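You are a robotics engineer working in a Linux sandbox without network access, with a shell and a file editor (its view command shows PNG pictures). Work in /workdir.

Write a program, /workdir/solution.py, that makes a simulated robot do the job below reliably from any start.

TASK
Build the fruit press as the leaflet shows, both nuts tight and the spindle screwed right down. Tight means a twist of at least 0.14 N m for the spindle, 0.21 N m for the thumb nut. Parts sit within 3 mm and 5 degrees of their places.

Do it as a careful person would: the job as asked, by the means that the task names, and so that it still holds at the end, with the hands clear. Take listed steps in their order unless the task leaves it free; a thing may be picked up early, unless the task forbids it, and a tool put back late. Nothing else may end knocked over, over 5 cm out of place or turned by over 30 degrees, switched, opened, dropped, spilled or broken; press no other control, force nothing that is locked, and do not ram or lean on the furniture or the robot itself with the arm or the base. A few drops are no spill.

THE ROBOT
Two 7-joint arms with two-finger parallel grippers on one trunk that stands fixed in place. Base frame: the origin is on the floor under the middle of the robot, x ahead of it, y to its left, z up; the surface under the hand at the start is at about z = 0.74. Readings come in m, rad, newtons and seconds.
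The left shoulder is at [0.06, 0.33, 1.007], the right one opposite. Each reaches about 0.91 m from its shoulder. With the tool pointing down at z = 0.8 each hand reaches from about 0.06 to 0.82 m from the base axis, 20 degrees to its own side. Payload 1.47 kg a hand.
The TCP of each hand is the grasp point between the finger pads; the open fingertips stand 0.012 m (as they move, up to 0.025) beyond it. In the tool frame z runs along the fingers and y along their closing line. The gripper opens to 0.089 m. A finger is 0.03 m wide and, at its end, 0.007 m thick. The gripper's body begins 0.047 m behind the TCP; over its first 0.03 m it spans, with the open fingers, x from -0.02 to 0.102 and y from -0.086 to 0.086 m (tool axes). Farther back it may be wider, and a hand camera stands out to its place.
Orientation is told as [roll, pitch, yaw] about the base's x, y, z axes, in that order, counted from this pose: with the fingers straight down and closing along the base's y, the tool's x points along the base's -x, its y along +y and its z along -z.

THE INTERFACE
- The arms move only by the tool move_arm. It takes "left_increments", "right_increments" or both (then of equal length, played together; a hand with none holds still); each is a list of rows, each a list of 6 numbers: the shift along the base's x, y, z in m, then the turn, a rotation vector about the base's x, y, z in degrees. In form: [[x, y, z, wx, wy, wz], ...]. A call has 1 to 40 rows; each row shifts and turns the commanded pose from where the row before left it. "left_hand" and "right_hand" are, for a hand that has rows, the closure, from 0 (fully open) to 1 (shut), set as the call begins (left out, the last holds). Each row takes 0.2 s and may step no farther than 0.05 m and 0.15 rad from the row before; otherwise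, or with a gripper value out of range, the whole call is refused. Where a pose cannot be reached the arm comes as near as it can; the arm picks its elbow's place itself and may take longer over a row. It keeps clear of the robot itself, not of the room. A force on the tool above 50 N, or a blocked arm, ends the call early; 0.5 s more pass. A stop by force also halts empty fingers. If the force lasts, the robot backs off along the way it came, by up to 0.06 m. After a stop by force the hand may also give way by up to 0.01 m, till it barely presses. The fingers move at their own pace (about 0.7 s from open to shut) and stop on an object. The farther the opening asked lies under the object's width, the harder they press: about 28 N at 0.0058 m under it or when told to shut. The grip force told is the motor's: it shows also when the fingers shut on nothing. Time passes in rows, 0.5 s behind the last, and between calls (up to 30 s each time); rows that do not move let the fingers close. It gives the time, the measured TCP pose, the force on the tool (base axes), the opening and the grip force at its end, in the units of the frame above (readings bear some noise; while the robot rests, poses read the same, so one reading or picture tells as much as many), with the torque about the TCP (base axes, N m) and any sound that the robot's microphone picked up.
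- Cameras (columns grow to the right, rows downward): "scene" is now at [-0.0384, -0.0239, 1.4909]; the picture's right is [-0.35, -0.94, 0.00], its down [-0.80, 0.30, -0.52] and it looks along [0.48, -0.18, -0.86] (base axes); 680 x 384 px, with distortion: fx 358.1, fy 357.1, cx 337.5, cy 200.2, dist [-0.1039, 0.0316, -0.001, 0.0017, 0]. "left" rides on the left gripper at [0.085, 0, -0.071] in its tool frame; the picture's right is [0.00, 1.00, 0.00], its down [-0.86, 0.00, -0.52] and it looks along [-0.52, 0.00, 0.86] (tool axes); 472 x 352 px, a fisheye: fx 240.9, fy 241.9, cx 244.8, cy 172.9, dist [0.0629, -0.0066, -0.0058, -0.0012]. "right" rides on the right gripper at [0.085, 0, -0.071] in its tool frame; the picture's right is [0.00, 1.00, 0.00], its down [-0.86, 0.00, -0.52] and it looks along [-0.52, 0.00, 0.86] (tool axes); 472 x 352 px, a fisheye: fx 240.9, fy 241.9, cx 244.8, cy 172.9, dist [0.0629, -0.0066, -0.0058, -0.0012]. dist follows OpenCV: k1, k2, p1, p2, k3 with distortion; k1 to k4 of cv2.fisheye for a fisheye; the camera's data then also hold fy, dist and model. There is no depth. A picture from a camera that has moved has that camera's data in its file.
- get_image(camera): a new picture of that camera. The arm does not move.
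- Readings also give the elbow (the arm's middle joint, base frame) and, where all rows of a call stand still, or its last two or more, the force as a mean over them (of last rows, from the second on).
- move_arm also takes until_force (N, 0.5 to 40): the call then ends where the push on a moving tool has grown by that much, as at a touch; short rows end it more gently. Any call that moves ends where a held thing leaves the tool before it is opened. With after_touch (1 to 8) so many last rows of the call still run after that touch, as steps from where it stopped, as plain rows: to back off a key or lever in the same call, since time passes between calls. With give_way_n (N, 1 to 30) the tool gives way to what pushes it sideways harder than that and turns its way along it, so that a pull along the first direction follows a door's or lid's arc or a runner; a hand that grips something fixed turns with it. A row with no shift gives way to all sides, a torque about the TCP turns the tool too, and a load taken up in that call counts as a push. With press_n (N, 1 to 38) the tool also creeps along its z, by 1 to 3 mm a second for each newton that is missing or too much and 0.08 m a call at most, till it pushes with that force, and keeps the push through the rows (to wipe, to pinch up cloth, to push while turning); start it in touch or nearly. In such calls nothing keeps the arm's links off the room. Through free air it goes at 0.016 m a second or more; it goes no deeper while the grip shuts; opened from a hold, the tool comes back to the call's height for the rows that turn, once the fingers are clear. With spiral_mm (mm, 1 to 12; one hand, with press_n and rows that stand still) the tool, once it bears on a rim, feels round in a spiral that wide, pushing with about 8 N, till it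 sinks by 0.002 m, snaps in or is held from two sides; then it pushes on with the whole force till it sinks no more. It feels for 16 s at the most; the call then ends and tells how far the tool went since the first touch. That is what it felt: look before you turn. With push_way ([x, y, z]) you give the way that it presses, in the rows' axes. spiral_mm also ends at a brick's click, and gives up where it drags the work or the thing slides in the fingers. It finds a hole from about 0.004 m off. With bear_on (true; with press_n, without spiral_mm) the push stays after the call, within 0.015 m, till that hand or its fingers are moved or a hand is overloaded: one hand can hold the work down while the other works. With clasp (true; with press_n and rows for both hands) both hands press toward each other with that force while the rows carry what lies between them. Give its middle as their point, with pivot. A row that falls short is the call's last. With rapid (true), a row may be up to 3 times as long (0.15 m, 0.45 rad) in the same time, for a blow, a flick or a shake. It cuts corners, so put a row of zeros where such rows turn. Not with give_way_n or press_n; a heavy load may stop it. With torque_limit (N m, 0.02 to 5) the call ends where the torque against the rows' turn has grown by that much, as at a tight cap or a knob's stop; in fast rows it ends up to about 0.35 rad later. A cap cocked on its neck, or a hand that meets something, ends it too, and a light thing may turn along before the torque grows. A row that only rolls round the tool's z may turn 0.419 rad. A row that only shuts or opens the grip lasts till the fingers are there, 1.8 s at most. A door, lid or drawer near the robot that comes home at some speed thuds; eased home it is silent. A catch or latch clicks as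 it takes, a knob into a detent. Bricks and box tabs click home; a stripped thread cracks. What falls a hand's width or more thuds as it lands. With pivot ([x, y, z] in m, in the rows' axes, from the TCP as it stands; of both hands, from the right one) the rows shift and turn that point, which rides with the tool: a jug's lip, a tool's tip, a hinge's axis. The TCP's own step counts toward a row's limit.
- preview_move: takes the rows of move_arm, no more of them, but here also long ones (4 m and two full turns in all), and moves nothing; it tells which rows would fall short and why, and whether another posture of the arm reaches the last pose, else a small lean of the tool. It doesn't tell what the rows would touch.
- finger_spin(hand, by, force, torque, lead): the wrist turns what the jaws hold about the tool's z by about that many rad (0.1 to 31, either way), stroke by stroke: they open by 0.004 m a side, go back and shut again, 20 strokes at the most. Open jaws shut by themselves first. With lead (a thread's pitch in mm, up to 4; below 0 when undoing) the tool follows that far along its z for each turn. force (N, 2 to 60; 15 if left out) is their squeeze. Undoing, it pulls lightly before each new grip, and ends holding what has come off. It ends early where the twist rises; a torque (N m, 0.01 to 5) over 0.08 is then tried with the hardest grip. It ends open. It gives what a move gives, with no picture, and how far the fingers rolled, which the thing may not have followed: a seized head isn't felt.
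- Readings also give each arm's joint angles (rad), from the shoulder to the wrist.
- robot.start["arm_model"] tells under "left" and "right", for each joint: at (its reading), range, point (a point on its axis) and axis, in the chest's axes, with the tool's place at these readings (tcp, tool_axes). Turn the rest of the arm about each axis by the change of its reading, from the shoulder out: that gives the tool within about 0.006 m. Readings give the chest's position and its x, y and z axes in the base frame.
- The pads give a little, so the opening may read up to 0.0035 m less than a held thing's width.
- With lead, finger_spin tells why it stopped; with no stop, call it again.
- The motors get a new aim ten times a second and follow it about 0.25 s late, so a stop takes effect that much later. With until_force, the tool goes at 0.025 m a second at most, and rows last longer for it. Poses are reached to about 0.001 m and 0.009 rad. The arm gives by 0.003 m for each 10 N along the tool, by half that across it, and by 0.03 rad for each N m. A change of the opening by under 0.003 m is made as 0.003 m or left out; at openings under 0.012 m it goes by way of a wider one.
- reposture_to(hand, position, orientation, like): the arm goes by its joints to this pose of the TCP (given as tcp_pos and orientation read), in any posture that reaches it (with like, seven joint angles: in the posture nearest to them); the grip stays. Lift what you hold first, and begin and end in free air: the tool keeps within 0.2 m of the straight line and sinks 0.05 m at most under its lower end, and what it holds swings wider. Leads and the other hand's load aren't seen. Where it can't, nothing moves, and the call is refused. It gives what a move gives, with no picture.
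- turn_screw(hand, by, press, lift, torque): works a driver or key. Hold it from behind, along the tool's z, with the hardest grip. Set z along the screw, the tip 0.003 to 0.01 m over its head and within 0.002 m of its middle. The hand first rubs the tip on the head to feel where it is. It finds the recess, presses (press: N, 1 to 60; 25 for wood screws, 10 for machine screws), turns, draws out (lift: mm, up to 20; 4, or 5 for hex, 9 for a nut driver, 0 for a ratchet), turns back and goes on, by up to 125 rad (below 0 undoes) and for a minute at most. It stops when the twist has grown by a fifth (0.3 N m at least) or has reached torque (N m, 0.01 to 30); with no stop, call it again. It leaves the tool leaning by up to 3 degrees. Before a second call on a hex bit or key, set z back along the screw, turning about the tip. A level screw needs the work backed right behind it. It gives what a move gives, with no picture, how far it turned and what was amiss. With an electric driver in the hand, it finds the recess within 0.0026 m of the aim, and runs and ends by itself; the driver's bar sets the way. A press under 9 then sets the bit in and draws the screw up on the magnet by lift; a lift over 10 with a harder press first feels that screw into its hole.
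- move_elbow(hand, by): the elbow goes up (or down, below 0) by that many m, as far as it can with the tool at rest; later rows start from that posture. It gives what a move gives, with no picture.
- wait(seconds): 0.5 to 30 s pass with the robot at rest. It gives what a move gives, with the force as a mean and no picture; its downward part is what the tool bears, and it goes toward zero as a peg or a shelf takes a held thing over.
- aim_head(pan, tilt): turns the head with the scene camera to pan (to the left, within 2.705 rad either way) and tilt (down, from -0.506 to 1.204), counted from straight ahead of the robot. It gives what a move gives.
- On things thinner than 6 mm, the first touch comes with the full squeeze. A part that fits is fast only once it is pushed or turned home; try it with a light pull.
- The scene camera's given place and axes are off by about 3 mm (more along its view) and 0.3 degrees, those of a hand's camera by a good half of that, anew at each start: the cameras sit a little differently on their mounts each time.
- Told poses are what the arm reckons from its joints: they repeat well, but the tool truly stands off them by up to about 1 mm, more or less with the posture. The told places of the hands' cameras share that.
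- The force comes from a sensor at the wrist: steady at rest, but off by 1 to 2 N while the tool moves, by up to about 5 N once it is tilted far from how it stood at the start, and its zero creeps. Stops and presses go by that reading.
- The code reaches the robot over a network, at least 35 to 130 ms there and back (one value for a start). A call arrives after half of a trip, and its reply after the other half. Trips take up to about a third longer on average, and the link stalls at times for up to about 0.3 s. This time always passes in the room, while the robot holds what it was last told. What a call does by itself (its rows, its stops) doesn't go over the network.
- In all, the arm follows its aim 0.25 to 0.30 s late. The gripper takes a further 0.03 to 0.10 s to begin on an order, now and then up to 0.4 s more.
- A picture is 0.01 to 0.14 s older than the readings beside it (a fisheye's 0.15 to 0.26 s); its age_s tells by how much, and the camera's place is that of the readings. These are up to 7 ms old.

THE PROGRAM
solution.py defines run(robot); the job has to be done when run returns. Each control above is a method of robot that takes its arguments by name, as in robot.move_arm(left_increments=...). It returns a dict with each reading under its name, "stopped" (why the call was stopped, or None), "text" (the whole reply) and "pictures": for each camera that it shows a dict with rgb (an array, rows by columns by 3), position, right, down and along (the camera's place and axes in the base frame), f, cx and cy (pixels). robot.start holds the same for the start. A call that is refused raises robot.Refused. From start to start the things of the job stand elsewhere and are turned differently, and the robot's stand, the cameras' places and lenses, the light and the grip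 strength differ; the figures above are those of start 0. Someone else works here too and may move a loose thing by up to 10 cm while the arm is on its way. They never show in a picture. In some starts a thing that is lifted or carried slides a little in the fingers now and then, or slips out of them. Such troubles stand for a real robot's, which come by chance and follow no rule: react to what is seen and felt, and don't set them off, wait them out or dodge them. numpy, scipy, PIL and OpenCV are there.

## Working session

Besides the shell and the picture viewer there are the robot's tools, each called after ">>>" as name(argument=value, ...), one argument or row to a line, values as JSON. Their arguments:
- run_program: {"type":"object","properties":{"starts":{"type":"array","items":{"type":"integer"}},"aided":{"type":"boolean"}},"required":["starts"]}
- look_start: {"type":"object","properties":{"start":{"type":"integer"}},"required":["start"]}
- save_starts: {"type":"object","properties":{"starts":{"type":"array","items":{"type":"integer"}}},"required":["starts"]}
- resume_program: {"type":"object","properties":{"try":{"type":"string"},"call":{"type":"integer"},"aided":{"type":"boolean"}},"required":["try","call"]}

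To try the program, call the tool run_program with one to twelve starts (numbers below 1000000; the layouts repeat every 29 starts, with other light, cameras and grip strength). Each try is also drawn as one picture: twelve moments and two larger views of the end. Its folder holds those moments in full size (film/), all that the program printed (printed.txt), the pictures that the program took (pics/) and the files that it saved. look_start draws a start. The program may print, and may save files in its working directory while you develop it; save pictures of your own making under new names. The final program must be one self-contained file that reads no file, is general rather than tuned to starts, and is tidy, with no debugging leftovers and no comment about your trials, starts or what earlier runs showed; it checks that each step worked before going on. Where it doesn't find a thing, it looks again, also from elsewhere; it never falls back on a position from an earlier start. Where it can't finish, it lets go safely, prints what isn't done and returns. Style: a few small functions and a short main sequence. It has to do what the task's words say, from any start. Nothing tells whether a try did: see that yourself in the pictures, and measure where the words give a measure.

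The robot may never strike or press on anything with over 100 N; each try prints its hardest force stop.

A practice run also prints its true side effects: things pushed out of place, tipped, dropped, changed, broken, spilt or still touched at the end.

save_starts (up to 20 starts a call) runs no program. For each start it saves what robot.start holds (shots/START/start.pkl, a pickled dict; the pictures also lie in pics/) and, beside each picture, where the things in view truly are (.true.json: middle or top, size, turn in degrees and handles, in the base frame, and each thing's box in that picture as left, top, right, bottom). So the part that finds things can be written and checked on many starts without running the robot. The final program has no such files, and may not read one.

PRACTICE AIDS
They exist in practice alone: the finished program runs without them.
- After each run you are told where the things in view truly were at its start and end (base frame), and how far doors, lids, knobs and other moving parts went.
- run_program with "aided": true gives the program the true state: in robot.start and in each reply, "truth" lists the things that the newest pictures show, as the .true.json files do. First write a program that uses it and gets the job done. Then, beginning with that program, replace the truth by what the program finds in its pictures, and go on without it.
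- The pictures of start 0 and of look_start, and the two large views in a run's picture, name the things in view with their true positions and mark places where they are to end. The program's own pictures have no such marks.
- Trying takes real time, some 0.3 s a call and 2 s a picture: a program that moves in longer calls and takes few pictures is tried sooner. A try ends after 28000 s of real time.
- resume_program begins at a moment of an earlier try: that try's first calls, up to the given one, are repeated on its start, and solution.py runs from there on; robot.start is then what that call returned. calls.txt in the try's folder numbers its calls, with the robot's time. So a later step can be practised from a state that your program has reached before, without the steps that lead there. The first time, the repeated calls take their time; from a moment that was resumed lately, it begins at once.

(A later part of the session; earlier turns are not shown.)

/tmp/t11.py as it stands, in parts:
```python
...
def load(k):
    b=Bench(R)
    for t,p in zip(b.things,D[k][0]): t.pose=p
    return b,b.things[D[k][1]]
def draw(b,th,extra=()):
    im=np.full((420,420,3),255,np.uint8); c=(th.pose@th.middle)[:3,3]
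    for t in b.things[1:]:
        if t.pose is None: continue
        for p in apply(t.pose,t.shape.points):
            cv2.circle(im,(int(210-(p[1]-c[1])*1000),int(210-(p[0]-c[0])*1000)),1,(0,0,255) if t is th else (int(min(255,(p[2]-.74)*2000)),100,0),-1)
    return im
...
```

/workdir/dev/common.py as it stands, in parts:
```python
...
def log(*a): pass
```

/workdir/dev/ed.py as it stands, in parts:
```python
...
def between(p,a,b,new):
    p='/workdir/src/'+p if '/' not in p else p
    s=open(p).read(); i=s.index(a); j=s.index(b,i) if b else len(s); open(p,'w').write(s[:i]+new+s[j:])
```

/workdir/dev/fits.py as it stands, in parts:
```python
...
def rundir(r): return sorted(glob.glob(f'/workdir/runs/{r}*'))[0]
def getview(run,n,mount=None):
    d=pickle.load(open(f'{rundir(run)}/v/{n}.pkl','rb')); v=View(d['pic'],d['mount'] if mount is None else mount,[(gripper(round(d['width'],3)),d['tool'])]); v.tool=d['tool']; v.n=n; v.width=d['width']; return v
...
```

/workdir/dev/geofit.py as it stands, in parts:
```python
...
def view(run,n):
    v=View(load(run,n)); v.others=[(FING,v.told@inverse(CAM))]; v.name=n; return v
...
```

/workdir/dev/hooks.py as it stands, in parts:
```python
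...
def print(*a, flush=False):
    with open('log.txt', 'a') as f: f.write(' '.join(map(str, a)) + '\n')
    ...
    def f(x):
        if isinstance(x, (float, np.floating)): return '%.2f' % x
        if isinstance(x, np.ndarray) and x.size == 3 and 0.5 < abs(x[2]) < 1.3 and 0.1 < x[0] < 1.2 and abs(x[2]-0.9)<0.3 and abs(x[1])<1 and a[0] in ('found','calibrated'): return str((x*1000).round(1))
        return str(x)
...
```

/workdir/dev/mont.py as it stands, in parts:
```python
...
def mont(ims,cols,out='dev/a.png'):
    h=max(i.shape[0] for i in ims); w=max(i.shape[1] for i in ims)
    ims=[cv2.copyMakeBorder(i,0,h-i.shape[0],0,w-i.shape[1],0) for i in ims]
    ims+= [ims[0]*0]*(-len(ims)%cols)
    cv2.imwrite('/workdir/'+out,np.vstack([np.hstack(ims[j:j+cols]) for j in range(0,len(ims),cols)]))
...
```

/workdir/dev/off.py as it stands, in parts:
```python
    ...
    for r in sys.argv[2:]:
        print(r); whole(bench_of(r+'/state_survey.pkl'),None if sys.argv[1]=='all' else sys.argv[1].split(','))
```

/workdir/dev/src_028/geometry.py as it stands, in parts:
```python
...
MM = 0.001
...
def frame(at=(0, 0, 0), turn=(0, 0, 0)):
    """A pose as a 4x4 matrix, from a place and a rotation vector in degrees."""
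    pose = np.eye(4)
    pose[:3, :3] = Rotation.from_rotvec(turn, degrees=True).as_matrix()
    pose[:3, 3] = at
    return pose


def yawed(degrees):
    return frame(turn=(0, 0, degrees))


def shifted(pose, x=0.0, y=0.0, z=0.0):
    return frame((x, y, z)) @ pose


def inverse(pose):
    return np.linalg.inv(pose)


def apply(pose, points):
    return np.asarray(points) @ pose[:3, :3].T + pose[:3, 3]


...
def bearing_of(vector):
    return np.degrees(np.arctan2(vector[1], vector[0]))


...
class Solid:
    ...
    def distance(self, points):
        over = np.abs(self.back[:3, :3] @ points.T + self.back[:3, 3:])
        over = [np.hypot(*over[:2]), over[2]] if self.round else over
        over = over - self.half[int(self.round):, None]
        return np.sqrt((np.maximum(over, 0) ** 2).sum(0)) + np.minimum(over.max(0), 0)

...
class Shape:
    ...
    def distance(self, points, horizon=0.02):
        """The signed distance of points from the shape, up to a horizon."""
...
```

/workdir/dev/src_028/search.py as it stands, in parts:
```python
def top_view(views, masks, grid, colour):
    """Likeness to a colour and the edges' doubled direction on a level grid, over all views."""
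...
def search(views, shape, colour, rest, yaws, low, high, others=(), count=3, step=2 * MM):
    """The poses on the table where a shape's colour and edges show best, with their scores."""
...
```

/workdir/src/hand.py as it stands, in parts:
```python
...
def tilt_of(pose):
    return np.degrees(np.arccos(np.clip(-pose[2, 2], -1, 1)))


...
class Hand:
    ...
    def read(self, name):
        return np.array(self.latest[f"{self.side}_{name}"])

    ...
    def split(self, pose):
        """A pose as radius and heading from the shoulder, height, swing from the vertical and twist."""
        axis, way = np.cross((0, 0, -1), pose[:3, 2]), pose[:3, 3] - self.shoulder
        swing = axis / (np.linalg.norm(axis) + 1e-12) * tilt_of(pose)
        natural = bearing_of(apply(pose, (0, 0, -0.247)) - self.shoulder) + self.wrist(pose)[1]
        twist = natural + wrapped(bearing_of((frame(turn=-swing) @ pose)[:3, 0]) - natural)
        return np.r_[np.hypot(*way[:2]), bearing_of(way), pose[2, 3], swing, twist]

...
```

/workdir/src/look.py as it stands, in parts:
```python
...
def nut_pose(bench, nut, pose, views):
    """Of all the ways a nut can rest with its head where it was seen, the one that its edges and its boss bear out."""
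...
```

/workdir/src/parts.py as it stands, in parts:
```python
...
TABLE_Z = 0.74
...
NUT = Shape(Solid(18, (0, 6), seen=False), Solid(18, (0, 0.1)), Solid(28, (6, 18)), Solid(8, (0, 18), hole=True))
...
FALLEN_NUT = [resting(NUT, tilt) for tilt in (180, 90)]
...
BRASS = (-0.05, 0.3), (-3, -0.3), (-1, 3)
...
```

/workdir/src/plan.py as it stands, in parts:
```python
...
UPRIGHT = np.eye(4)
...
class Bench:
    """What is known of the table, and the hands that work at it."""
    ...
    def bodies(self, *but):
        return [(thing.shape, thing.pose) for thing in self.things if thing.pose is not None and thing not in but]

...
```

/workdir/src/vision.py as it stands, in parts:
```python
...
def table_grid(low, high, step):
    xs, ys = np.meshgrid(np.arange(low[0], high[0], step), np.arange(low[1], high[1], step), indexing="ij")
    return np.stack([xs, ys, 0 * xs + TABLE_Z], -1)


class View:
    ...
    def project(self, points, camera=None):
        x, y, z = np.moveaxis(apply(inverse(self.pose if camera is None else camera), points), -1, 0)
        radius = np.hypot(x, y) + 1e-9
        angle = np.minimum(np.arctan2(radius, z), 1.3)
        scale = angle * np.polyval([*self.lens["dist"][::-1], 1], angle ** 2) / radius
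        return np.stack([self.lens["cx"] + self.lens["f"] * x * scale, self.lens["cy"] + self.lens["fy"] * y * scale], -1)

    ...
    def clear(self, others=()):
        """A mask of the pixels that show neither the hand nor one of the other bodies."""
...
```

```bash
cd /workdir; cut -c1-170 runs/029_start24/log.txt | sed -n '14,$p' | grep -v " found "; grep -n "50 N\|limit\|force on the tool above\|too hard" runs/029_start24/trace.txt | cut -c1-600 | head; echo; cut -c1-150 runs/029_start9/log.txt | sed -n '14,$p' | grep -vE " (found|hover|gripped|anchor|mouth) "
```

```text
  28    42s ===== nut over
thumb nut: there is no way to grip it
  33    86s dragged right [56.38 20.52  0.  ] 22.18 [-0.4 -0.1  0.9] stopped in row 4 (right hand): the force on the tool passed its limit at 50 N (the readings are from 
  44   104s nut 0.94 t0 b0 0.55 t88 b91 0.54 t89 b-56 0.53 t88 b-69 0.51 t86 b108
thumb nut: there is no way to grip it
  47   123s dragged right [56.38 20.52  0.  ] 21.98 [-5.1 -1.4  9.9] None
  58   141s nut 0.98 t0 b0 0.60 t89 b150 0.53 t87 b67 0.53 t86 b-112 0.52 t88 b-29
thumb nut: there is no way to grip it
  61   160s dragged right [10.42 59.09  0.  ] 22.14 [ 0.1 -2.5  7.2] None
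  70   174s nut 0.91 t0 b0 0.53 t88 b74 0.51 t86 b92 0.49 t88 b50 0.49 t87 b-172
thumb nut: there is no way to grip it
  73   193s dragged right [ 45.96 -38.57   0.  ] 22.16 [-0.4  0.6  6.1] None
  84   210s nut 0.97 t0 b0 0.56 t91 b151 0.55 t89 b14 0.55 t87 b-94 0.53 t88 b-168
thumb nut: there is no way to grip it
  87   231s dragged right [56.38 20.52  0.  ] 22.18 [-1.3 -1.1  6.3] None
  96   245s nut 0.96 t0 b0 0.61 t88 b-171 0.58 t90 b172 0.58 t89 b71 0.56 t89 b-35
thumb nut: there is no way to grip it
FAILED nut over there is no way to grip it
  96   245s ===== nut drag
  99   265s dragged right [60.  0.  0.] 21.78 [-3.3 -0.3  8. ] None
 108   280s nut 0.90 t90 b59 0.90 t90 b59 0.62 t180 b-90 0.54 t0 b0 0.53 t88 b13
 108   280s moved [57.08 -2.62  5.44] tilt 89.81
 108   280s ===== nut back
 108   280s PLAN thumb nut base [   0. -100.  208.] r x0 z2 lean45 c4.0 tw-125/-1 st0.50
 112   296s hover thumb nut 0.70 [ 0.04 -0.42  0.86] [ 0.06 -0.04 -0.07]
 115   300s gripped 0.92 29.90 [ 0.1  0.7 -0.6]
 122   312s in hand thumb nut 0.65 foot [-0.71  0.6  -1.65] [-0.35 -2.44 -0.33] 
 125   317s anchor 0.58 [ 0.39 -0.15  0.06] [0.   0.   0.04]
 127   321s mouth [ 0.13 -0.61 -6.25] [-0.36 -0.04  0.16] [ 0.2 -0.3 -0.5]
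 128   338s felt [ 1.53 -0.91 -2.75] [ 1.  -4.5  9.9] None ['right_moment: [-0.08, 0.18, 0.12]', 'the right tool went since the first touch: [0.0012, -0.0005, -0.0023]', 
 129   340s pulled 7.81 [ 0.3 -0.5 -0.5] stopped in row 5 (right hand): the force on the tool changed by as much as was asked; the commanded pose now lies on the row's li
 132   342s sits thumb nut 0.67 [-0.16 -0.12 -0.27] [ 0.23  0.34 -0.01]
 136   348s ===== lay
 136   348s PLAN stave table [ 613.63 -118.28  740.  ] r x0 z87 lean0 c0.7 tw77/69 st0.62
 138   356s hover rack 0.51 [-0.63 -0.08  0.  ] [0.   0.   0.08]
 143   362s gripped 1.03 11.90 [0.1 0.2 0. ]
 148   383s set down [ 0.57  0.68 -0.62] [-0.1  0.  -0.2]
 151   385s sits stave 0.82 [-0.83  0.45 -1.05] [0.36 0.02 0.34]
 151   385s PLAN stave table [613.63 -13.28 746.  ] r x-0 z80 lean-55 c6.5 tw-51/-94 st0.34
 153   390s hover stave 0.72 [-2.47 -0.07  0.  ] [ 0.    0.   -0.14]
 157   395s gripped 1.08 22.00 [ 0.   0.  -0.3]
 162   419s set down [ 0.37 -0.52  3.45] [ 0.2 -0.2 -0.2]
 165   421s sits stave 0.81 [-1.51  0.41 -0.5 ] [ 0.6  -0.05  0.38]
 173   453s moved [-1.95  0.12  1.03] tilt 90.59
 173   453s ===== drag
 176   484s dragged right [ 10.42 -59.09   0.  ] 20.01 [0.9 0.4 6.3] None
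 185   516s moved [ 12.81 -58.97  -0.51] tilt 90.41
 185   516s ===== stand
 185   516s PLAN stave table [ 613.63 -118.28  740.  ] r x-0 z80 lean-55 c6.5 tw-89/-51 st0.49
 189   548s hover stave 0.78 [0.04 0.05 0.23] [0.1  0.29 0.16]
 195   555s gripped 1.23 22.30 [-0.3  0.3  0.4]
 200   584s set down [ 0.62  0.28 -0.61] [-0.1  0.1  0.8]
 203   586s sits stave 0.64 [ 0.59  4.39 -1.97] [0.16 0.09 0.49]
 203   586s PLAN stave base [-55.   0.  34.] r x4 z87 lean0 c0.7 tw69/58 st0.53
 205   591s hover stave 0.40 [-0.55  1.56  0.  ] [0.   0.   0.57]
stave: it is not where it was
 213   622s PLAN stave base [-55.   0.  34.] r x0 z87 lean0 c0.7 tw72/59 st0.53
 215   648s hover stave 0.69 [-0.08 -0.19  0.  ] [ 0.    0.   -1.92]
 221   654s gripped 0.69 11.90 [0.3 0.5 0.5]
 228   664s in hand stave 0.82 foot [-0.35  1.13 -1.46] [-0.28 -0.68  0.65] TRUE [-0.18 -1.91  2.18] tilt 0/1.0
 231   668s anchor 0.70 [-0.22 -0.4   0.2 ] [0.   0.   0.08]
 236   675s mouth [ 0.1   0.09 -6.88] [-0.    0.01  0.07] [ 0.2  0.  -0.3]
 237   676s touch [ 0.7   0.09 -1.18] [-1.8 -0.7  6.8] 11.90 0.26
 241   680s sits stave 0.75 [0.32 0.41 0.95] [ 0.21 -0.02 -0.24]
33:33 86.0 move_arm {'right_increments': 12, 'press_n': 7, 'push_way': [0, 0, -1]} -> [0.299, -0.4654, 0.7867] O[0.0, -0.346, 2.614] F[-0.4, -0.1, 0.9] M[0.02, -0.08, -0.03] w0.0099 q[-0.897, -0.021, 0.38, 2.632, 0.014, 0.876, -0.002] stopped in row 4 (right hand): the force on the tool passed its limit at 50 N (the readings are from after the stop); the commanded pose is now the measured one [("right joints allow a turn about the tool's z of", [2.967, -2.967]), ('stops so far', '1, the hardest at 50 N')]
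34:34 87.6 move_arm {'right_increments': 2, 'rapid': False} -> [0.2986, -0.4652, 0.8262] O[0.002, -0.344, 2.615] F[0.1, 0.2, -1.1] M[0.01, 0.03, -0.01] w0.0067 q[-0.885, -0.145, 0.37, 2.608, 0.059, 1.016, -0.04]  [("right joints allow a turn about the tool's z of", [3.142, -2.967]), ('stops so far', '1, the hardest at 50 N')]
35:35 90.4 move_arm {'right_increments': 11, 'rapid': True, 'right_hand': 0.0} -> [0.2877, -0.4656, 1.0058] O[-0.003, 0.122, 2.6] F[-0.6, 0.2, -0.9] M[-0.05, -0.11, 0.0] w0.0887 q[-0.82, -0.897, 0.206, 2.646, 0.19, 1.265, -0.185]  [("right joints allow a turn about the tool's z of", [4.538, -4.538]), ('stops so far', '1, the hardest at 50 N')]
37:37 92.6 move_arm {'right_increments': 5, 'rapid': True, 'right_hand': 0.0} -> [0.2684, -0.4533, 0.8391] O[0.0, 0.002, 2.613] F[-0.4, 0.0, -0.2] M[-0.02, -0.07, 0.0] w0.0887 q[-0.794, -0.653, 0.318, 2.986, 0.267, 0.801, -0.197]  [("right joints allow a turn about the tool's z of", [3.84, -3.84]), ('stops so far', '1, the hardest at 50 N')]
39:39 96.3 move_arm {'right_increments': 15, 'rapid': True, 'right_hand': 0.0} -> [0.3072, -0.4395, 0.8382] O[0.003, 0.002, 1.208] F[-0.8, -0.2, 0.3] M[0.03, -0.13, -0.01] w0.0887 q[-1.194, -0.679, 0.873, 2.862, 0.668, 0.883, 1.021]  [("right joints allow a turn about the tool's z of", [2.443, -5.411]), ('stops so far', '1, the hardest at 50 N')]
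41:41 98.8 move_arm {'right_increments': 9, 'rapid': False} -> [0.3075, -0.4397, 1.044] O[0.001, 0.002, 1.208] F[-0.3, -0.1, -0.7] M[0.02, -0.06, -0.01] w0.0887 q[-1.21, -0.88, 0.518, 2.41, 0.389, 1.545, 1.061]  [("right joints allow a turn about the tool's z of", [3.142, -6.283]), ('stops so far', '1, the hardest at 50 N')]
42:42 102.4 reposture_to {'hand': 'right', 'position': [0.2752974139420852, -0.4945687117898806, 1.0440664515862743], 'orientation': [0.0, 0.0, -2.279719359629045]} -> [0.2753, -0.4948, 1.0443] O[0.0, 0.0, -2.279] F[-0.4, -0.2, -0.3] M[0.03, -0.07, 0.0] w0.0887 q[-0.595, -0.726, -0.04, 2.433, -0.028, 1.433, -1.484]  [('stops so far', '1, the hardest at 50 N')]
43:43 104.0 move_arm {'right_increments': 5, 'rapid': True, 'right_hand': 0.0} -> [0.2749, -0.4946, 0.8388] O[0.0, 0.0, -2.283] F[-0.3, 0.4, 0.0] M[-0.06, -0.06, -0.01] w0.0887 q[-0.616, -0.487, -0.042, 2.902, -0.03, 0.724, -1.491]  [("right joints allow a turn about the tool's z of", [5.411, -2.269]), ('stops so far', '1, the hardest at 50 N')]
45:45 118.2 move_arm {'right_increments': 16, 'rapid': True, 'right_hand': 1.0} -> [0.292, -0.4667, 0.8135] O[0.002, -0.349, 2.618] F[-0.4, 0.0, -0.6] M[0.01, -0.05, -0.03] w0.0 q[-0.881, -0.12, 0.354, 2.63, 0.044, 0.974, -0.044]  [("right joints allow a turn about the tool's z of", [3.142, -2.967]), ('stops so far', '1, the hardest at 50 N')]
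46:46 120.3 move_arm {'right_increments': 10, 'until_force': 3} -> [0.2922, -0.4677, 0.7859] O[0.002, -0.347, 2.62] F[-0.8, 0.5, 1.0] M[-0.04, -0.1, -0.03] w0.0 q[-0.88, -0.031, 0.351, 2.646, 0.009, 0.873, -0.016] stopped in row 8 (right hand): the force on the tool changed by as much as was asked; the commanded pose now lies on the row's line, as far along as the tool got [("right joints allow a turn about the tool's z of", [2.967, -2.967]), ('stops so far', '1, the hardest at 50 N')]

  30    46s ===== nut over
  32    81s PLAN thumb nut table [534.95 -38.89 762.  ] r x0 z3 lean30 c2.4 tw-17/131 st0.46
thumb nut: it has slipped out of the fingers
  51   128s nut 0.88 t180 b-90 0.72 t0 b0 0.65 t88 b69 0.62 t89 b113 0.61 t91 b127
  51   128s PLAN thumb nut table [547.67 -51.62 762.  ] r x8 z-5 lean45 c5.0 tw90/-63 st0.48
  68   176s set down [ 0.3  -0.16 -3.36] [ 0.5 -0.2  0.6]
  78   195s nut 0.83 t0 b0 0.55 t87 b70 0.50 t87 b88 0.49 t89 b51 0.48 t88 b-70
  86   216s nut 0.96 t0 b0 0.55 t88 b70 0.52 t86 b-34 0.51 t88 b-71 0.50 t90 b51
  86   216s moved [ 0.72 -0.2   0.  ] tilt 0.00
  86   216s PLAN thumb nut table [ 566.31 -111.25  762.  ] r x0 z3 lean30 c2.4 tw42/89 st0.60
  99   263s set down [-0.51  1.14 -3.63] [ 0.1  0.1 -0.9]
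 111   284s nut 0.89 t90 b-89 0.87 t90 b-88 0.59 t180 b-90 0.58 t88 b-97 0.58 t0 b0
 111   284s PLAN thumb nut table [316.31  38.75 762.  ] r x0 z2 lean45 c4.0 tw95/73 st0.43
 123   332s set down [-0.41 -0.23 -4.46] [-0.1 -0.3 -0.8]
 137   355s nut 0.73 t89 b-91 0.65 t87 b90 0.60 t180 b-90 0.51 t85 b-5 0.50 t88 b99
 137   355s PLAN thumb nut table [ 547.67 -188.89  762.  ] r x0 z2 lean45 c4.0 tw71/59 st0.25
 149   402s set down [-0.18 -0.43 -4.47] [-0.3  0.3 -0.7]
 161   421s nut 0.80 t89 b-137 0.79 t89 b-138 0.63 t180 b-90 0.59 t87 b-48 0.59 t0 b0
thumb nut: there is no way to grip it
 164   460s dragged right [10.42 59.09  0.  ] 23.33 [-0.3  0.3 -0.1] None
 173   475s nut 0.83 t0 b0 0.51 t89 b-15 0.48 t88 b10 0.46 t88 b168 0.45 t90 b132
 173   475s PLAN thumb nut table [ 566.31 -111.25  762.  ] r x0 z3 lean30 c2.4 tw11/89 st0.58
 185   524s set down [-0.21  0.54 -3.43] [-0.2  0.4 -0.6]
 195   542s nut 0.75 t90 b-90 0.73 t90 b-89 0.55 t180 b-90 0.52 t0 b0 0.51 t88 b-98
 195   542s PLAN thumb nut table [316.31  38.75 762.  ] r x0 z2 lean45 c4.0 tw94/73 st0.44
 210   593s set down [-0.01  0.17 -3.16] [ 0.   0.  -0.7]
 224   616s nut 0.77 t90 b-90 0.77 t90 b-90 0.63 t180 b-90 0.57 t0 b0 0.56 t90 b-96
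 224   616s PLAN thumb nut table [ 547.67 -188.89  762.  ] r x0 z2 lean45 c4.0 tw74/59 st0.25
 239   669s set down [ 0.52  0.47 -4.27] [-0.4  0.6 -1.1]
 251   689s nut 0.74 t90 b-133 0.73 t89 b-136 0.59 t180 b-90 0.54 t0 b0 0.51 t88 b50
 251   689s PLAN thumb nut table [316.31  38.75 762.  ] r x0 z2 lean45 c4.0 tw64/73 st0.29
 266   743s set down [-0.11  0.07 -3.96] [-0.2  0.2 -0.9]
 278   763s nut 0.63 t180 b-90 0.60 t88 b89 0.56 t89 b100 0.51 t88 b-2 0.49 t92 b-92
 278   763s PLAN thumb nut table [544.49 -42.07 768.52] r x8 z-5 lean45 c5.0 tw-59/17 st0.24
thumb nut: the grip has failed
 296   802s nut 0.84 t89 b-60 0.84 t89 b-61 0.70 t180 b-90 0.55 t0 b0 0.51 t89 b-147
thumb nut: there is no way to grip it
 299   841s dragged right [45.96 38.57  0.  ] 21.69 [-0.4  0.5 -0.2] None
 308   855s nut 0.97 t90 b-51 0.95 t90 b-51 0.92 t91 b-50 0.58 t180 b-90 0.57 t0 b0
thumb nut: there is no way to grip it
 311   892s dragged right [30.   51.96  0.  ] 22.86 [-0.1  0.  -0.1] None
 320   908s nut 0.95 t0 b0 0.50 t90 b67 0.49 t88 b-30 0.49 t90 b53 0.49 t87 b-14
 320   908s PLAN thumb nut table [ 566.31 -111.25  762.  ] r x0 z3 lean30 c2.4 tw55/89 st0.48
 333   958s set down [ 0.19  0.44 -3.33] [ 0.   0.1 -0.5]
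 343   976s nut 0.83 t90 b-89 0.82 t90 b-89 0.60 t180 b-90 0.60 t88 b-95 0.52 t0 b0
 343   976s PLAN thumb nut table [316.31  38.75 762.  ] r x0 z2 lean45 c4.0 tw94/73 st0.44
 357  1025s set down [ 0.59  0.17 -4.46] [-0.2  0.6 -0.5]
 369  1045s nut 0.76 t90 b-91 0.76 t90 b-90 0.60 t90 b-95 0.56 t180 b-90 0.55 t0 b0
 369  1045s PLAN thumb nut table [ 547.67 -188.89  762.  ] r x0 z2 lean45 c4.0 tw74/59 st0.25
 382  1094s set down [-0.28  0.87 -3.57] [-0.2  0.5 -0.9]
 394  1114s nut 0.82 t90 b-134 0.81 t89 b-136 0.58 t180 b-90 0.56 t0 b0 0.52 t90 b-50
thumb nut: there is no way to grip it
 397  1153s dragged right [10.42 59.09  0.  ] 23.52 [-0.1  0.2  0.3] None
 406  1168s nut 0.91 t0 b0 0.51 t90 b-9 0.50 t88 b9 0.48 t88 b-33 0.46 t89 b28
 406  1168s PLAN thumb nut table [ 566.31 -111.25  762.  ] r x0 z3 lean30 c2.4 tw11/89 st0.58
 418  1218s set down [ 0.09 -0.36 -3.83] [-0.2  0.5 -0.5]
 428  1236s nut 0.77 t90 b-89 0.76 t90 b-89 0.67 t88 b-95 0.63 t180 b-90 0.57 t0 b0
FAILED nut over it could not be put in its place
 428  1236s ===== nut drag
 431  1252s dragged right [-10.42 -59.09   0.  ] 21.61 [-0.1  0.5  0.1] None
 440  1267s nut 1.00 t180 b-90 0.68 t0 b0 0.64 t92 b127 0.63 t90 b108 0.60 t92 b-52
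 440  1267s moved [ -3.18 -17.93  -6.94] tilt 180.00
 440  1267s ===== nut back
 440  1267s PLAN thumb nut table [316.31  38.75 762.  ] r x8 z-5 lean45 c5.0 tw104/30 st0.47
 457  1324s set down [-0.21  0.18 -3.26] [0.  0.3 0.8]
 467  1341s nut 0.63 t88 b89 0.63 t90 b-94 0.60 t180 b-90 0.54 t90 b105 0.51 t88 b-13
 467  1341s PLAN thumb nut base [   0. -100.  208.] r x0 z3 lean30 c2.4 tw-147/-2 st0.61
 481  1372s in hand thumb nut 0.58 foot [ 0.08 -1.32 -6.25] [-0.9   0.99  0.33] 
 487  1399s felt [  0.65  -0.13 -29.91] [0.4 0.1 1.5] stopped in row 2 (right hand): it sank and bears again, or is held from two sides; the commanded
 488  1401s pulled 0.30 [ 0.4 -0.1 -0.5] None
 494  1406s in hand thumb nut 0.57 foot [-1.48  0.33  0.03] [ 0.24  1.47 -0.08] 
 501  1436s felt [  0.75   0.71 -30.56] [-2.5  2.1  7.4] None ['right_moment: [0.02, 0.11, -0.03]', 'the right tool went since the first touch: [0.000
 502  1438s pulled 4.94 [-0.9  2.9 -1.8] None
 505  1440s sits thumb nut 0.22 [-1.34 -2.   -0.65] [ 0.85 -0.5  -0.15]
 511  1451s sits thumb nut 0.30 [-0.73 -0.15  0.3 ] [-1.18  0.68  0.19]
thumb nut: it is not as it was left
 519  1465s lies at thumb nut 0.64 [  0.03   0.53 -28.65] [ 0.67 -0.47 -0.03]
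 519  1465s PLAN thumb nut base [   0. -100.  208.] r x0 z4 lean0 c0.0 tw58/-2 st0.35
 534  1484s in hand thumb nut 0.58 foot [ 2.42 -0.46  0.5 ] [-0.12 -1.23  0.01] 
 543  1506s felt [  1.22   1.17 -28.85] [0.3 0.2 0.6] stopped in row 2 (right hand): it sank and bears again, or is held from two sides; the commanded
 544  1508s pulled 0.35 [ 0.   0.4 -0.6] None
 550  1514s in hand thumb nut 0.59 foot [ 0.25 -0.33  0.36] [ 0.11 -0.73 -0.03] 
 559  1536s felt [  1.45  -0.21 -28.36] [0.2 0.9 0.5] stopped in row 2 (right hand): it sank and bears again, or is held from two sides; the commanded
 560  1538s pulled 0.59 [-0.3  0.7 -1.1] None
 566  1543s in hand thumb nut 0.58 foot [-0.56  0.35  0.31] [-0.14 -0.43  0.04] 
 573  1564s felt [ -0.99  -0.74 -28.83] [-0.4  0.2  0.2] stopped in row 2 (right hand): it sank and bears again, or is held from two sides; the comman
 574  1566s pulled 0.45 [ 0.3  0.4 -1. ] None
 580  1571s in hand thumb nut 0.57 foot [ 0.24 -0.14  0.35] [ 0.16  0.11 -0.  ] 
 589  1590s felt [  2.58   0.81 -28.4 ] [-0.5  0.   0. ] stopped in row 2 (right hand): it sank and bears again, or is held from two sides; the comman
 590  1591s pulled 0.37 [-0.4  0.  -1. ] None
 596  1597s in hand thumb nut 0.57 foot [-0.23 -0.1   0.11] [-0.18 -0.38 -0.01] 
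 602  1613s felt [  1.42  -1.9  -28.31] [-1.2 -0.1  0.4] stopped in row 2 (right hand): it sank and bears again, or is held from two sides; the comman
 603  1615s pulled 0.52 [-0.5  0.3 -0.9] None
 609  1620s in hand thumb nut 0.57 foot [ 0.29  0.08 -0.12] [ 0.01 -0.4   0.01] 
 618  1643s felt [  1.02   2.02 -29.07] [-0.5  0.   0. ] stopped in row 2 (right hand): it sank and bears again, or is held from two sides; the comman
 619  1645s pulled 0.72 [-1.3  0.2 -0.6] None
thumb nut: it does not go in
 623  1663s set down [ 0.13  0.17 -1.66] [-0.6  0.2  0.2]
 633  1679s nut 0.75 t180 b-90 0.67 t0 b0 0.54 t93 b-93 0.49 t91 b-68 0.49 t91 b-109
 633  1679s PLAN thumb nut table [ 566.31 -111.25  762.  ] l x8 z-5 lean45 c5.0 tw-110/105 st0.59
 649  1724s calibrated left 0.68 [ 1.1  -1.21  0.01] [-0.04  0.02 -0.12] [ 416.4 -120.7  740. ] [0.   0.   0.25]
 662  1765s set down [ 0.09 -0.02 -2.06] [ 0.3 -1.3  0.8]
 676  1793s nut 0.88 t90 b-94 0.84 t90 b-94 0.62 t180 b-90 0.61 t0 b0 0.52 t89 b-53
 676  1793s PLAN thumb nut base [   0. -100.  208.] r x0 z3 lean30 c2.4 tw101/-2 st0.44
 693  1828s in hand thumb nut 0.82 foot [ 1.68  0.19 -1.41] [ 1.27 -1.4   0.09] 
 702  1857s felt [-1.26 -0.07 -2.07] [ 1.9 -0.2  5.7] None ['right_moment: [0.01, 0.04, 0.03]', 'the right tool went since the first touch: [-0.0007, 
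 703  1859s pulled 8.00 [ 3.   1.6 -0.3] stopped in row 5 (right hand): the force on the tool changed by as much as was asked; the commanded pose now 
 706  1861s sits thumb nut 0.78 [0.63 0.68 0.06] [ 0.07  0.04 -0.01]
 708  1864s ===== lay
 708  1864s PLAN stave table [ 566.31 -120.25  740.  ] r x0 z87 lean0 c0.7 tw31/67 st0.54
 720  1899s set down [-0.01  0.15  0.38] [-0.5 -0.2  0.4]
 723  1901s sits stave 0.73 [ 1.2   0.44 -1.57] [ 0.35  0.03 -0.72]
 723  1901s PLAN stave table [ 566.31 -250.25  746.  ] r x-0 z80 lean-45 c6.0 tw-43/59 st0.31
 736  1938s set down [-0.01  0.59 -0.56] [-0.6  0.5  0. ]
 739  1940s sits stave 0.73 [ 0.34 -1.01 -1.01] [-0.11  0.06 -0.31]
 747  1973s moved [0.94 0.47 0.55] tilt 90.35
 747  1973s ===== drag
 752  2009s dragged right [-10.42  59.09   0.  ] 20.84 [-1.3  0.5  7.6] None
 761  2042s moved [-8.59 59.19  0.08] tilt 90.55
 761  2042s ===== stand
 761  2042s PLAN stave table [ 566.31 -120.25  740.  ] r x-0 z80 lean-55 c6.5 tw56/-55 st0.56
 776  2111s set down [ 0.14  0.35 -0.91] [-0.5  0.6 -0.3]
 779  2113s sits stave 0.65 [0.54 2.71 0.15] [-0.24 -0.09  0.79]
 779  2113s PLAN stave base [-55.   0.  34.] r x4 z87 lean0 c0.7 tw67/55 st0.48
 791  2131s in hand stave 0.79 foot [-0.62 -0.53 -1.67] [ 0.29 -0.29  0.41] TRUE [1.3  1.18 0.95] tilt 1/0.4
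 797  2141s touch [-0.1  -0.37 -1.25] [-1.3 -1.4  4.8] 12.00 0.38
 801  2145s sits stave 0.82 [-0.29  0.78 -0.43] [ 0.38  0.11 -0.34]
```

```bash
cd /workdir; grep -nE "^ *(45[7-9]|46[0-9]|13[0-7]|27[0-8]) " runs/029_start9/log.txt | cut -c1-170; ls runs/029_start9/v | sort -n | awk -F. '$1>=458 && $1<=468 || $1>=124 && $1<=137 || $1>=267 && $1<=278' | tr '\n' ' '; cat > /tmp/nutv2.py <<'EOF'
import sys; sys.path.insert(0,'/workdir/dev')
from fits import *
R='029_start9'
ims=[]
have=sorted(int(os.path.basename(p)[:-4]) for p in glob.glob(rundir(R)+'/v/*.pkl'))
for lo,hi in ((459,467),(125,137),(268,278)):
    ns=[n for n in have if lo<=n<=hi][-4:]
    for n in ns:
        v=getview(R,n); c=v.project(np.array([316,33,754])*MM).astype(int); c=np.clip(c,45,(426,306)); box=[c[0]-45,c[1]-45,c[0]+45,c[1]+45]
        ims.append(draw(v,[],size=270,box=box,name=str(v.n),gain=1.0))
mont(ims,4)
EOF
OMP_NUM_THREADS=1 python -u /tmp/nutv2.py
```

```text
46: 137   355s found thumb nut 0.85+0.42 [317.06  26.95 754.17] t81 0.83+0.40 [317.06  25.11 749.  ] t0
47: 137   355s nut 0.73 t89 b-91 0.65 t87 b90 0.60 t180 b-90 0.51 t85 b-5 0.50 t88 b99
48: 137   355s PLAN thumb nut table [ 547.67 -188.89  762.  ] r x0 z2 lean45 c4.0 tw71/59 st0.25
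85: 270   749s found thumb nut 0.83+0.57 [312.58  24.76 749.  ] t0 0.85+0.53 [313.23  22.97 754.1 ] t91
86: 278   763s found thumb nut 0.84+0.42 [314.71  26.68 754.18] t80 0.87+0.35 [315.51  24.7  749.  ] t0
87: 278   763s nut 0.63 t180 b-90 0.60 t88 b89 0.56 t89 b100 0.51 t88 b-2 0.49 t92 b-92
88: 278   763s PLAN thumb nut table [544.49 -42.07 768.52] r x8 z-5 lean45 c5.0 tw-59/17 st0.24
149: 457  1324s set down [-0.21  0.18 -3.26] [0.  0.3 0.8]
150: 461  1330s found thumb nut 0.87+0.58 [326.05  25.8  749.  ] t0 0.85+0.58 [324.88  25.22 749.  ] t180
151: 467  1341s found thumb nut 0.83+0.42 [327.72  27.27 754.19] t80 0.86+0.38 [327.5   26.14 749.  ] t0
152: 467  1341s nut 0.63 t88 b89 0.63 t90 b-94 0.60 t180 b-90 0.54 t90 b105 0.51 t88 b-13
153: 467  1341s PLAN thumb nut base [   0. -100.  208.] r x0 z3 lean30 c2.4 tw-147/-2 st0.61
127.pkl 131.pkl 133.pkl 137.pkl 270.pkl 272.pkl 274.pkl 278.pkl 461.pkl 463.pkl 465.pkl 467.pkl 
```

View /workdir/dev/a.png

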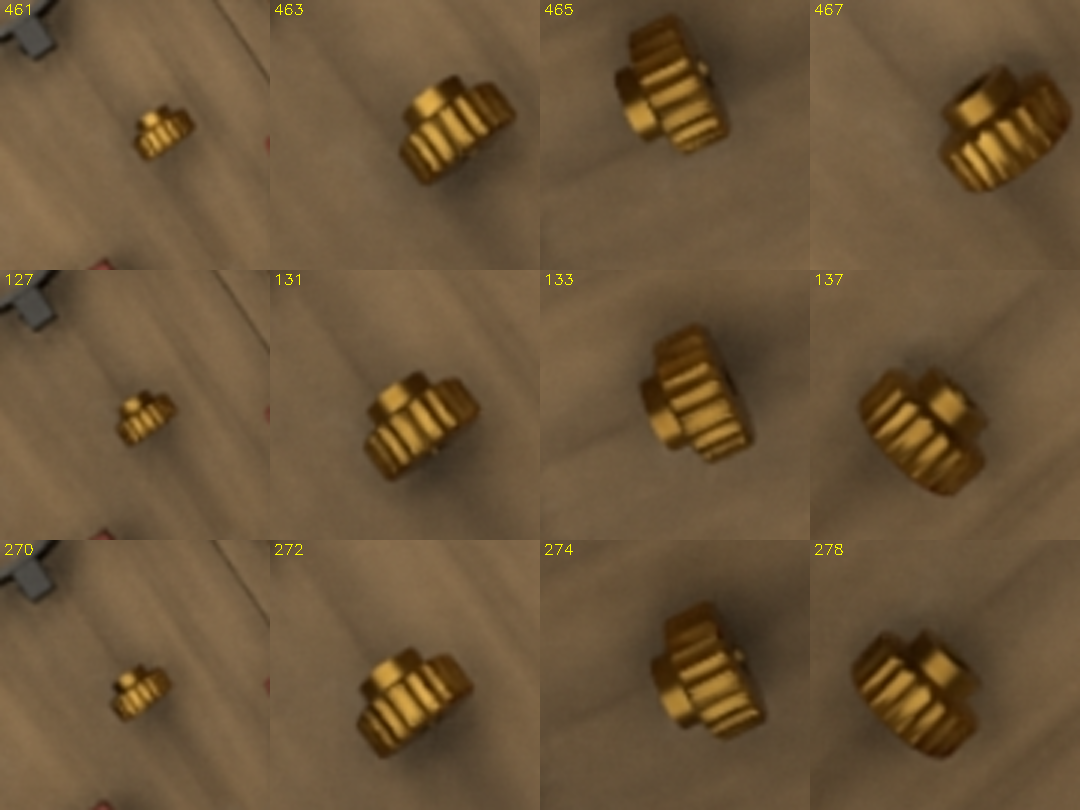

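```bash
cd /workdir; python - <<'EOF'
import sys; sys.path.insert(0,'dev')
from ed import *
between('look.py','def nut_pose','def locate','''def nut_pose(bench, nut, pose, views):
    """How a nut rests where it was seen. Its silhouette tells if and how it lies, its boss if it stands on its head."""
    middle = apply(pose, NUT.middle)[:2]
    grid = table_grid(middle - 0.024, middle + 0.024, 0.5 * MM) + (0, 0, 13 * MM)
    brass = top_view(views, [view.clear(bench.bodies(nut)) for view in views], grid, BRASS)[0] > 0.6
    found = []
    for guess in [UPRIGHT, *(yawed(yaw) @ FALLEN_NUT[1] for yaw in range(0, 360, 5))]:
        guess = shifted(guess, *middle, TABLE_Z)
        inside = NUT.distance(apply(inverse(guess), grid)) < (MM if guess[2, 2] < 0.5 else 4 * MM * (np.linalg.norm(grid[..., :2] - middle, axis=-1) < 5 * MM))
        guess = shifted(guess, *grid[brass].mean(0) - grid[inside].mean(0))
        inside = NUT.distance(apply(inverse(guess), grid)) < MM
        found.append(((inside & brass).sum() / (inside | brass).sum(), guess))
    log("nut", *[f"{m:.2f} t{180 - tilt_of(p):.0f} b{bearing_of(p[:3, 2]):.0f}" for m, p in sorted(found, key=lambda f: -f[0])[:2]], found[0][0], max([f[0] for f in found[1:] if f[1][:3,2] @ max(found[1:], key=lambda f: f[0])[1][:3,2] < 0]))
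    DBG.append(brass)
    return max(found, key=lambda sighting: sighting[0])[1]

DBG=[]

''')
EOF
cat > /tmp/nutfit5.py <<'EOF'
import sys; sys.path.insert(0,'/workdir/dev')
from fits import *
import fits as F, common, re
common.log=lambda *a: a[0]!='found' and print('   ',*[round(x,2) if isinstance(x,float) else x for x in a],end='')
class R0:
    start=start(9)
ims=[]
for R in ('029_start9','029_start24'):
    b=Bench(R0()); st=pickle.load(open(rundir(R)+'/state_survey.pkl','rb'))
    for t,p in zip(b.things,st['poses']): t.pose=p
    nut=b.nuts[0]; nut.pose=None
    have=sorted(int(os.path.basename(p)[:-4]) for p in glob.glob(rundir(R)+'/v/*.pkl'))
    L=open(rundir(R)+'/log.txt').read().split('\n')
    for a,l in zip(L,L[1:]):
        if re.match(r' *\d+ +\d+s nut ',l):
            n=int(l.split()[0]); xyz=np.array(re.search(r'\[(.*?)\]',a).group(1).split(),float)*MM
            V=[getview(R,k) for k in have if k<=n][-4:] if 0 else [getview(R,k) for k in [k for k in have if k<=n][-4:]]
            print(n,' '.join(l.split()[3:6]),end=' ')
            t0=time.time(); q=nut_pose(b,nut,frame(xyz-NUT.middle),V); print('  ->',apply(q,NUT.middle)*1000,'%.1fs'%(time.time()-t0))
            im=cv2.cvtColor(np.uint8(common.DBG[-1])*200,cv2.COLOR_GRAY2BGR); cv2.putText(im,str(n),(2,12),0,0.4,(0,255,255)); ims.append(im)
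mont(ims,10)
EOF
OMP_NUM_THREADS=1 python -u /tmp/nutfit5.py
```

```text
51 0.88 t180 b-90     nut 0.89 t0 b0 0.64 t90 b85 0.89 0.64  -> [605.9504 -85.3466 749.    ] 0.4s
78 0.83 t0 b0     nut 0.96 t0 b0 0.63 t90 b180 0.96 0.62  -> [561.6483 -66.3314 749.    ] 0.4s
86 0.96 t0 b0     nut 0.96 t0 b0 0.62 t90 b-0 0.96 0.61  -> [562.0405 -66.4782 749.    ] 0.4s
111 0.89 t90 b-89     nut 0.70 t90 b-85 0.69 t90 b-90 0.61 0.59  -> [ 562.1548 -121.8475  754.    ] 0.4s
137 0.73 t89 b-91     nut 0.66 t90 b-90 0.66 t90 b-85 0.57 0.58  -> [316.1038  28.9872 754.    ] 0.4s
161 0.80 t89 b-137     nut 0.71 t90 b-140 0.70 t90 b-135 0.68 0.62  -> [ 539.6041 -195.2195  754.    ] 0.3s
173 0.83 t0 b0     nut 0.94 t0 b0 0.61 t90 b45 0.94 0.61  -> [ 549.1975 -173.0993  749.    ] 0.3s
195 0.75 t90 b-90     nut 0.67 t90 b-90 0.67 t90 b-85 0.59 0.57  -> [ 567.6979 -121.4622  754.    ] 0.4s
224 0.77 t90 b-90     nut 0.66 t90 b-85 0.65 t90 b-95 0.57 0.57  -> [319.0904  28.662  754.    ] 0.3s
251 0.74 t90 b-133     nut 0.70 t90 b-130 0.69 t90 b-135 0.69 0.63  -> [ 539.4705 -193.4804  754.    ] 0.3s
278 0.63 t180 b-90     nut 0.69 t90 b-85 0.68 t90 b-95 0.59 0.57  -> [313.8253  28.2728 754.    ] 0.3s
296 0.84 t89 b-60     nut 0.69 t90 b-60 0.69 t90 b-65 0.6 0.58  -> [314.1407  26.6634 754.    ] 0.4s
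308 0.97 t90 b-51     nut 0.71 t90 b-55 0.71 t90 b-50 0.62 0.62  -> [334.4696  40.0002 754.    ] 0.4s
320 0.95 t0 b0     nut 0.97 t0 b0 0.62 t90 b-90 0.97 0.62  -> [331.0195  66.6619 749.    ] 0.4s
343 0.83 t90 b-89     nut 0.67 t90 b-85 0.67 t90 b-95 0.59 0.58  -> [ 564.2501 -120.2808  754.    ] 0.4s
369 0.76 t90 b-91     nut 0.65 t90 b-85 0.64 t90 b-95 0.57 0.56  -> [318.1558  27.6779 754.    ] 0.3s
394 0.82 t90 b-134     nut 0.71 t90 b-135 0.69 t90 b-140 0.69 0.63  -> [ 538.785  -193.7877  754.    ] 0.4s
406 0.91 t0 b0     nut 0.94 t0 b0 0.61 t90 b45 0.94 0.61  -> [ 549.5545 -174.0798  749.    ] 0.4s
428 0.77 t90 b-89     nut 0.67 t90 b-85 0.67 t90 b-95 0.59 0.59  -> [ 556.1277 -121.6976  754.    ] 0.4s
440 1.00 t180 b-90     nut 0.89 t0 b0 0.63 t90 b150 0.89 0.63  -> [ 553.8273 -139.1379  749.    ] 0.4s
467 0.63 t88 b89     nut 0.67 t90 b-90 0.67 t90 b-85 0.58 0.57  -> [326.5595  29.9491 754.    ] 0.4s
633 0.75 t180 b-90     nut 0.88 t0 b0 0.63 t90 b-135 0.88 0.63  -> [541.4746 -46.6963 749.    ] 0.4s
676 0.88 t90 b-94     nut 0.70 t90 b-95 0.69 t90 b-100 0.61 0.6  -> [ 576.3541 -122.6714  754.    ] 0.4s
44 0.94 t0 b0     nut 0.96 t0 b0 0.62 t90 b150 0.96 0.62  -> [ 296.6928 -470.5218  749.    ] 0.3s
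58 0.98 t0 b0     nut 0.97 t0 b0 0.62 t90 b135 0.97 0.62  -> [ 344.7568 -454.6642  749.    ] 0.4s
70 0.91 t0 b0     nut 0.92 t0 b0 0.61 t90 b-135 0.92 0.61  -> [ 357.9032 -397.0698  749.    ] 0.3s
84 0.97 t0 b0     nut 0.97 t0 b0 0.62 t90 b135 0.97 0.62  -> [ 403.4511 -435.5717  749.    ] 0.3s
96 0.96 t0 b0     nut 0.92 t0 b0 0.61 t90 b-0 0.92 0.6  -> [ 465.1973 -401.1937  749.    ] 0.4s
108 0.90 t90 b59     nut 0.71 t90 b60 0.71 t90 b65 0.66 0.63  -> [ 521.3922 -402.7675  754.    ] 0.3s
```

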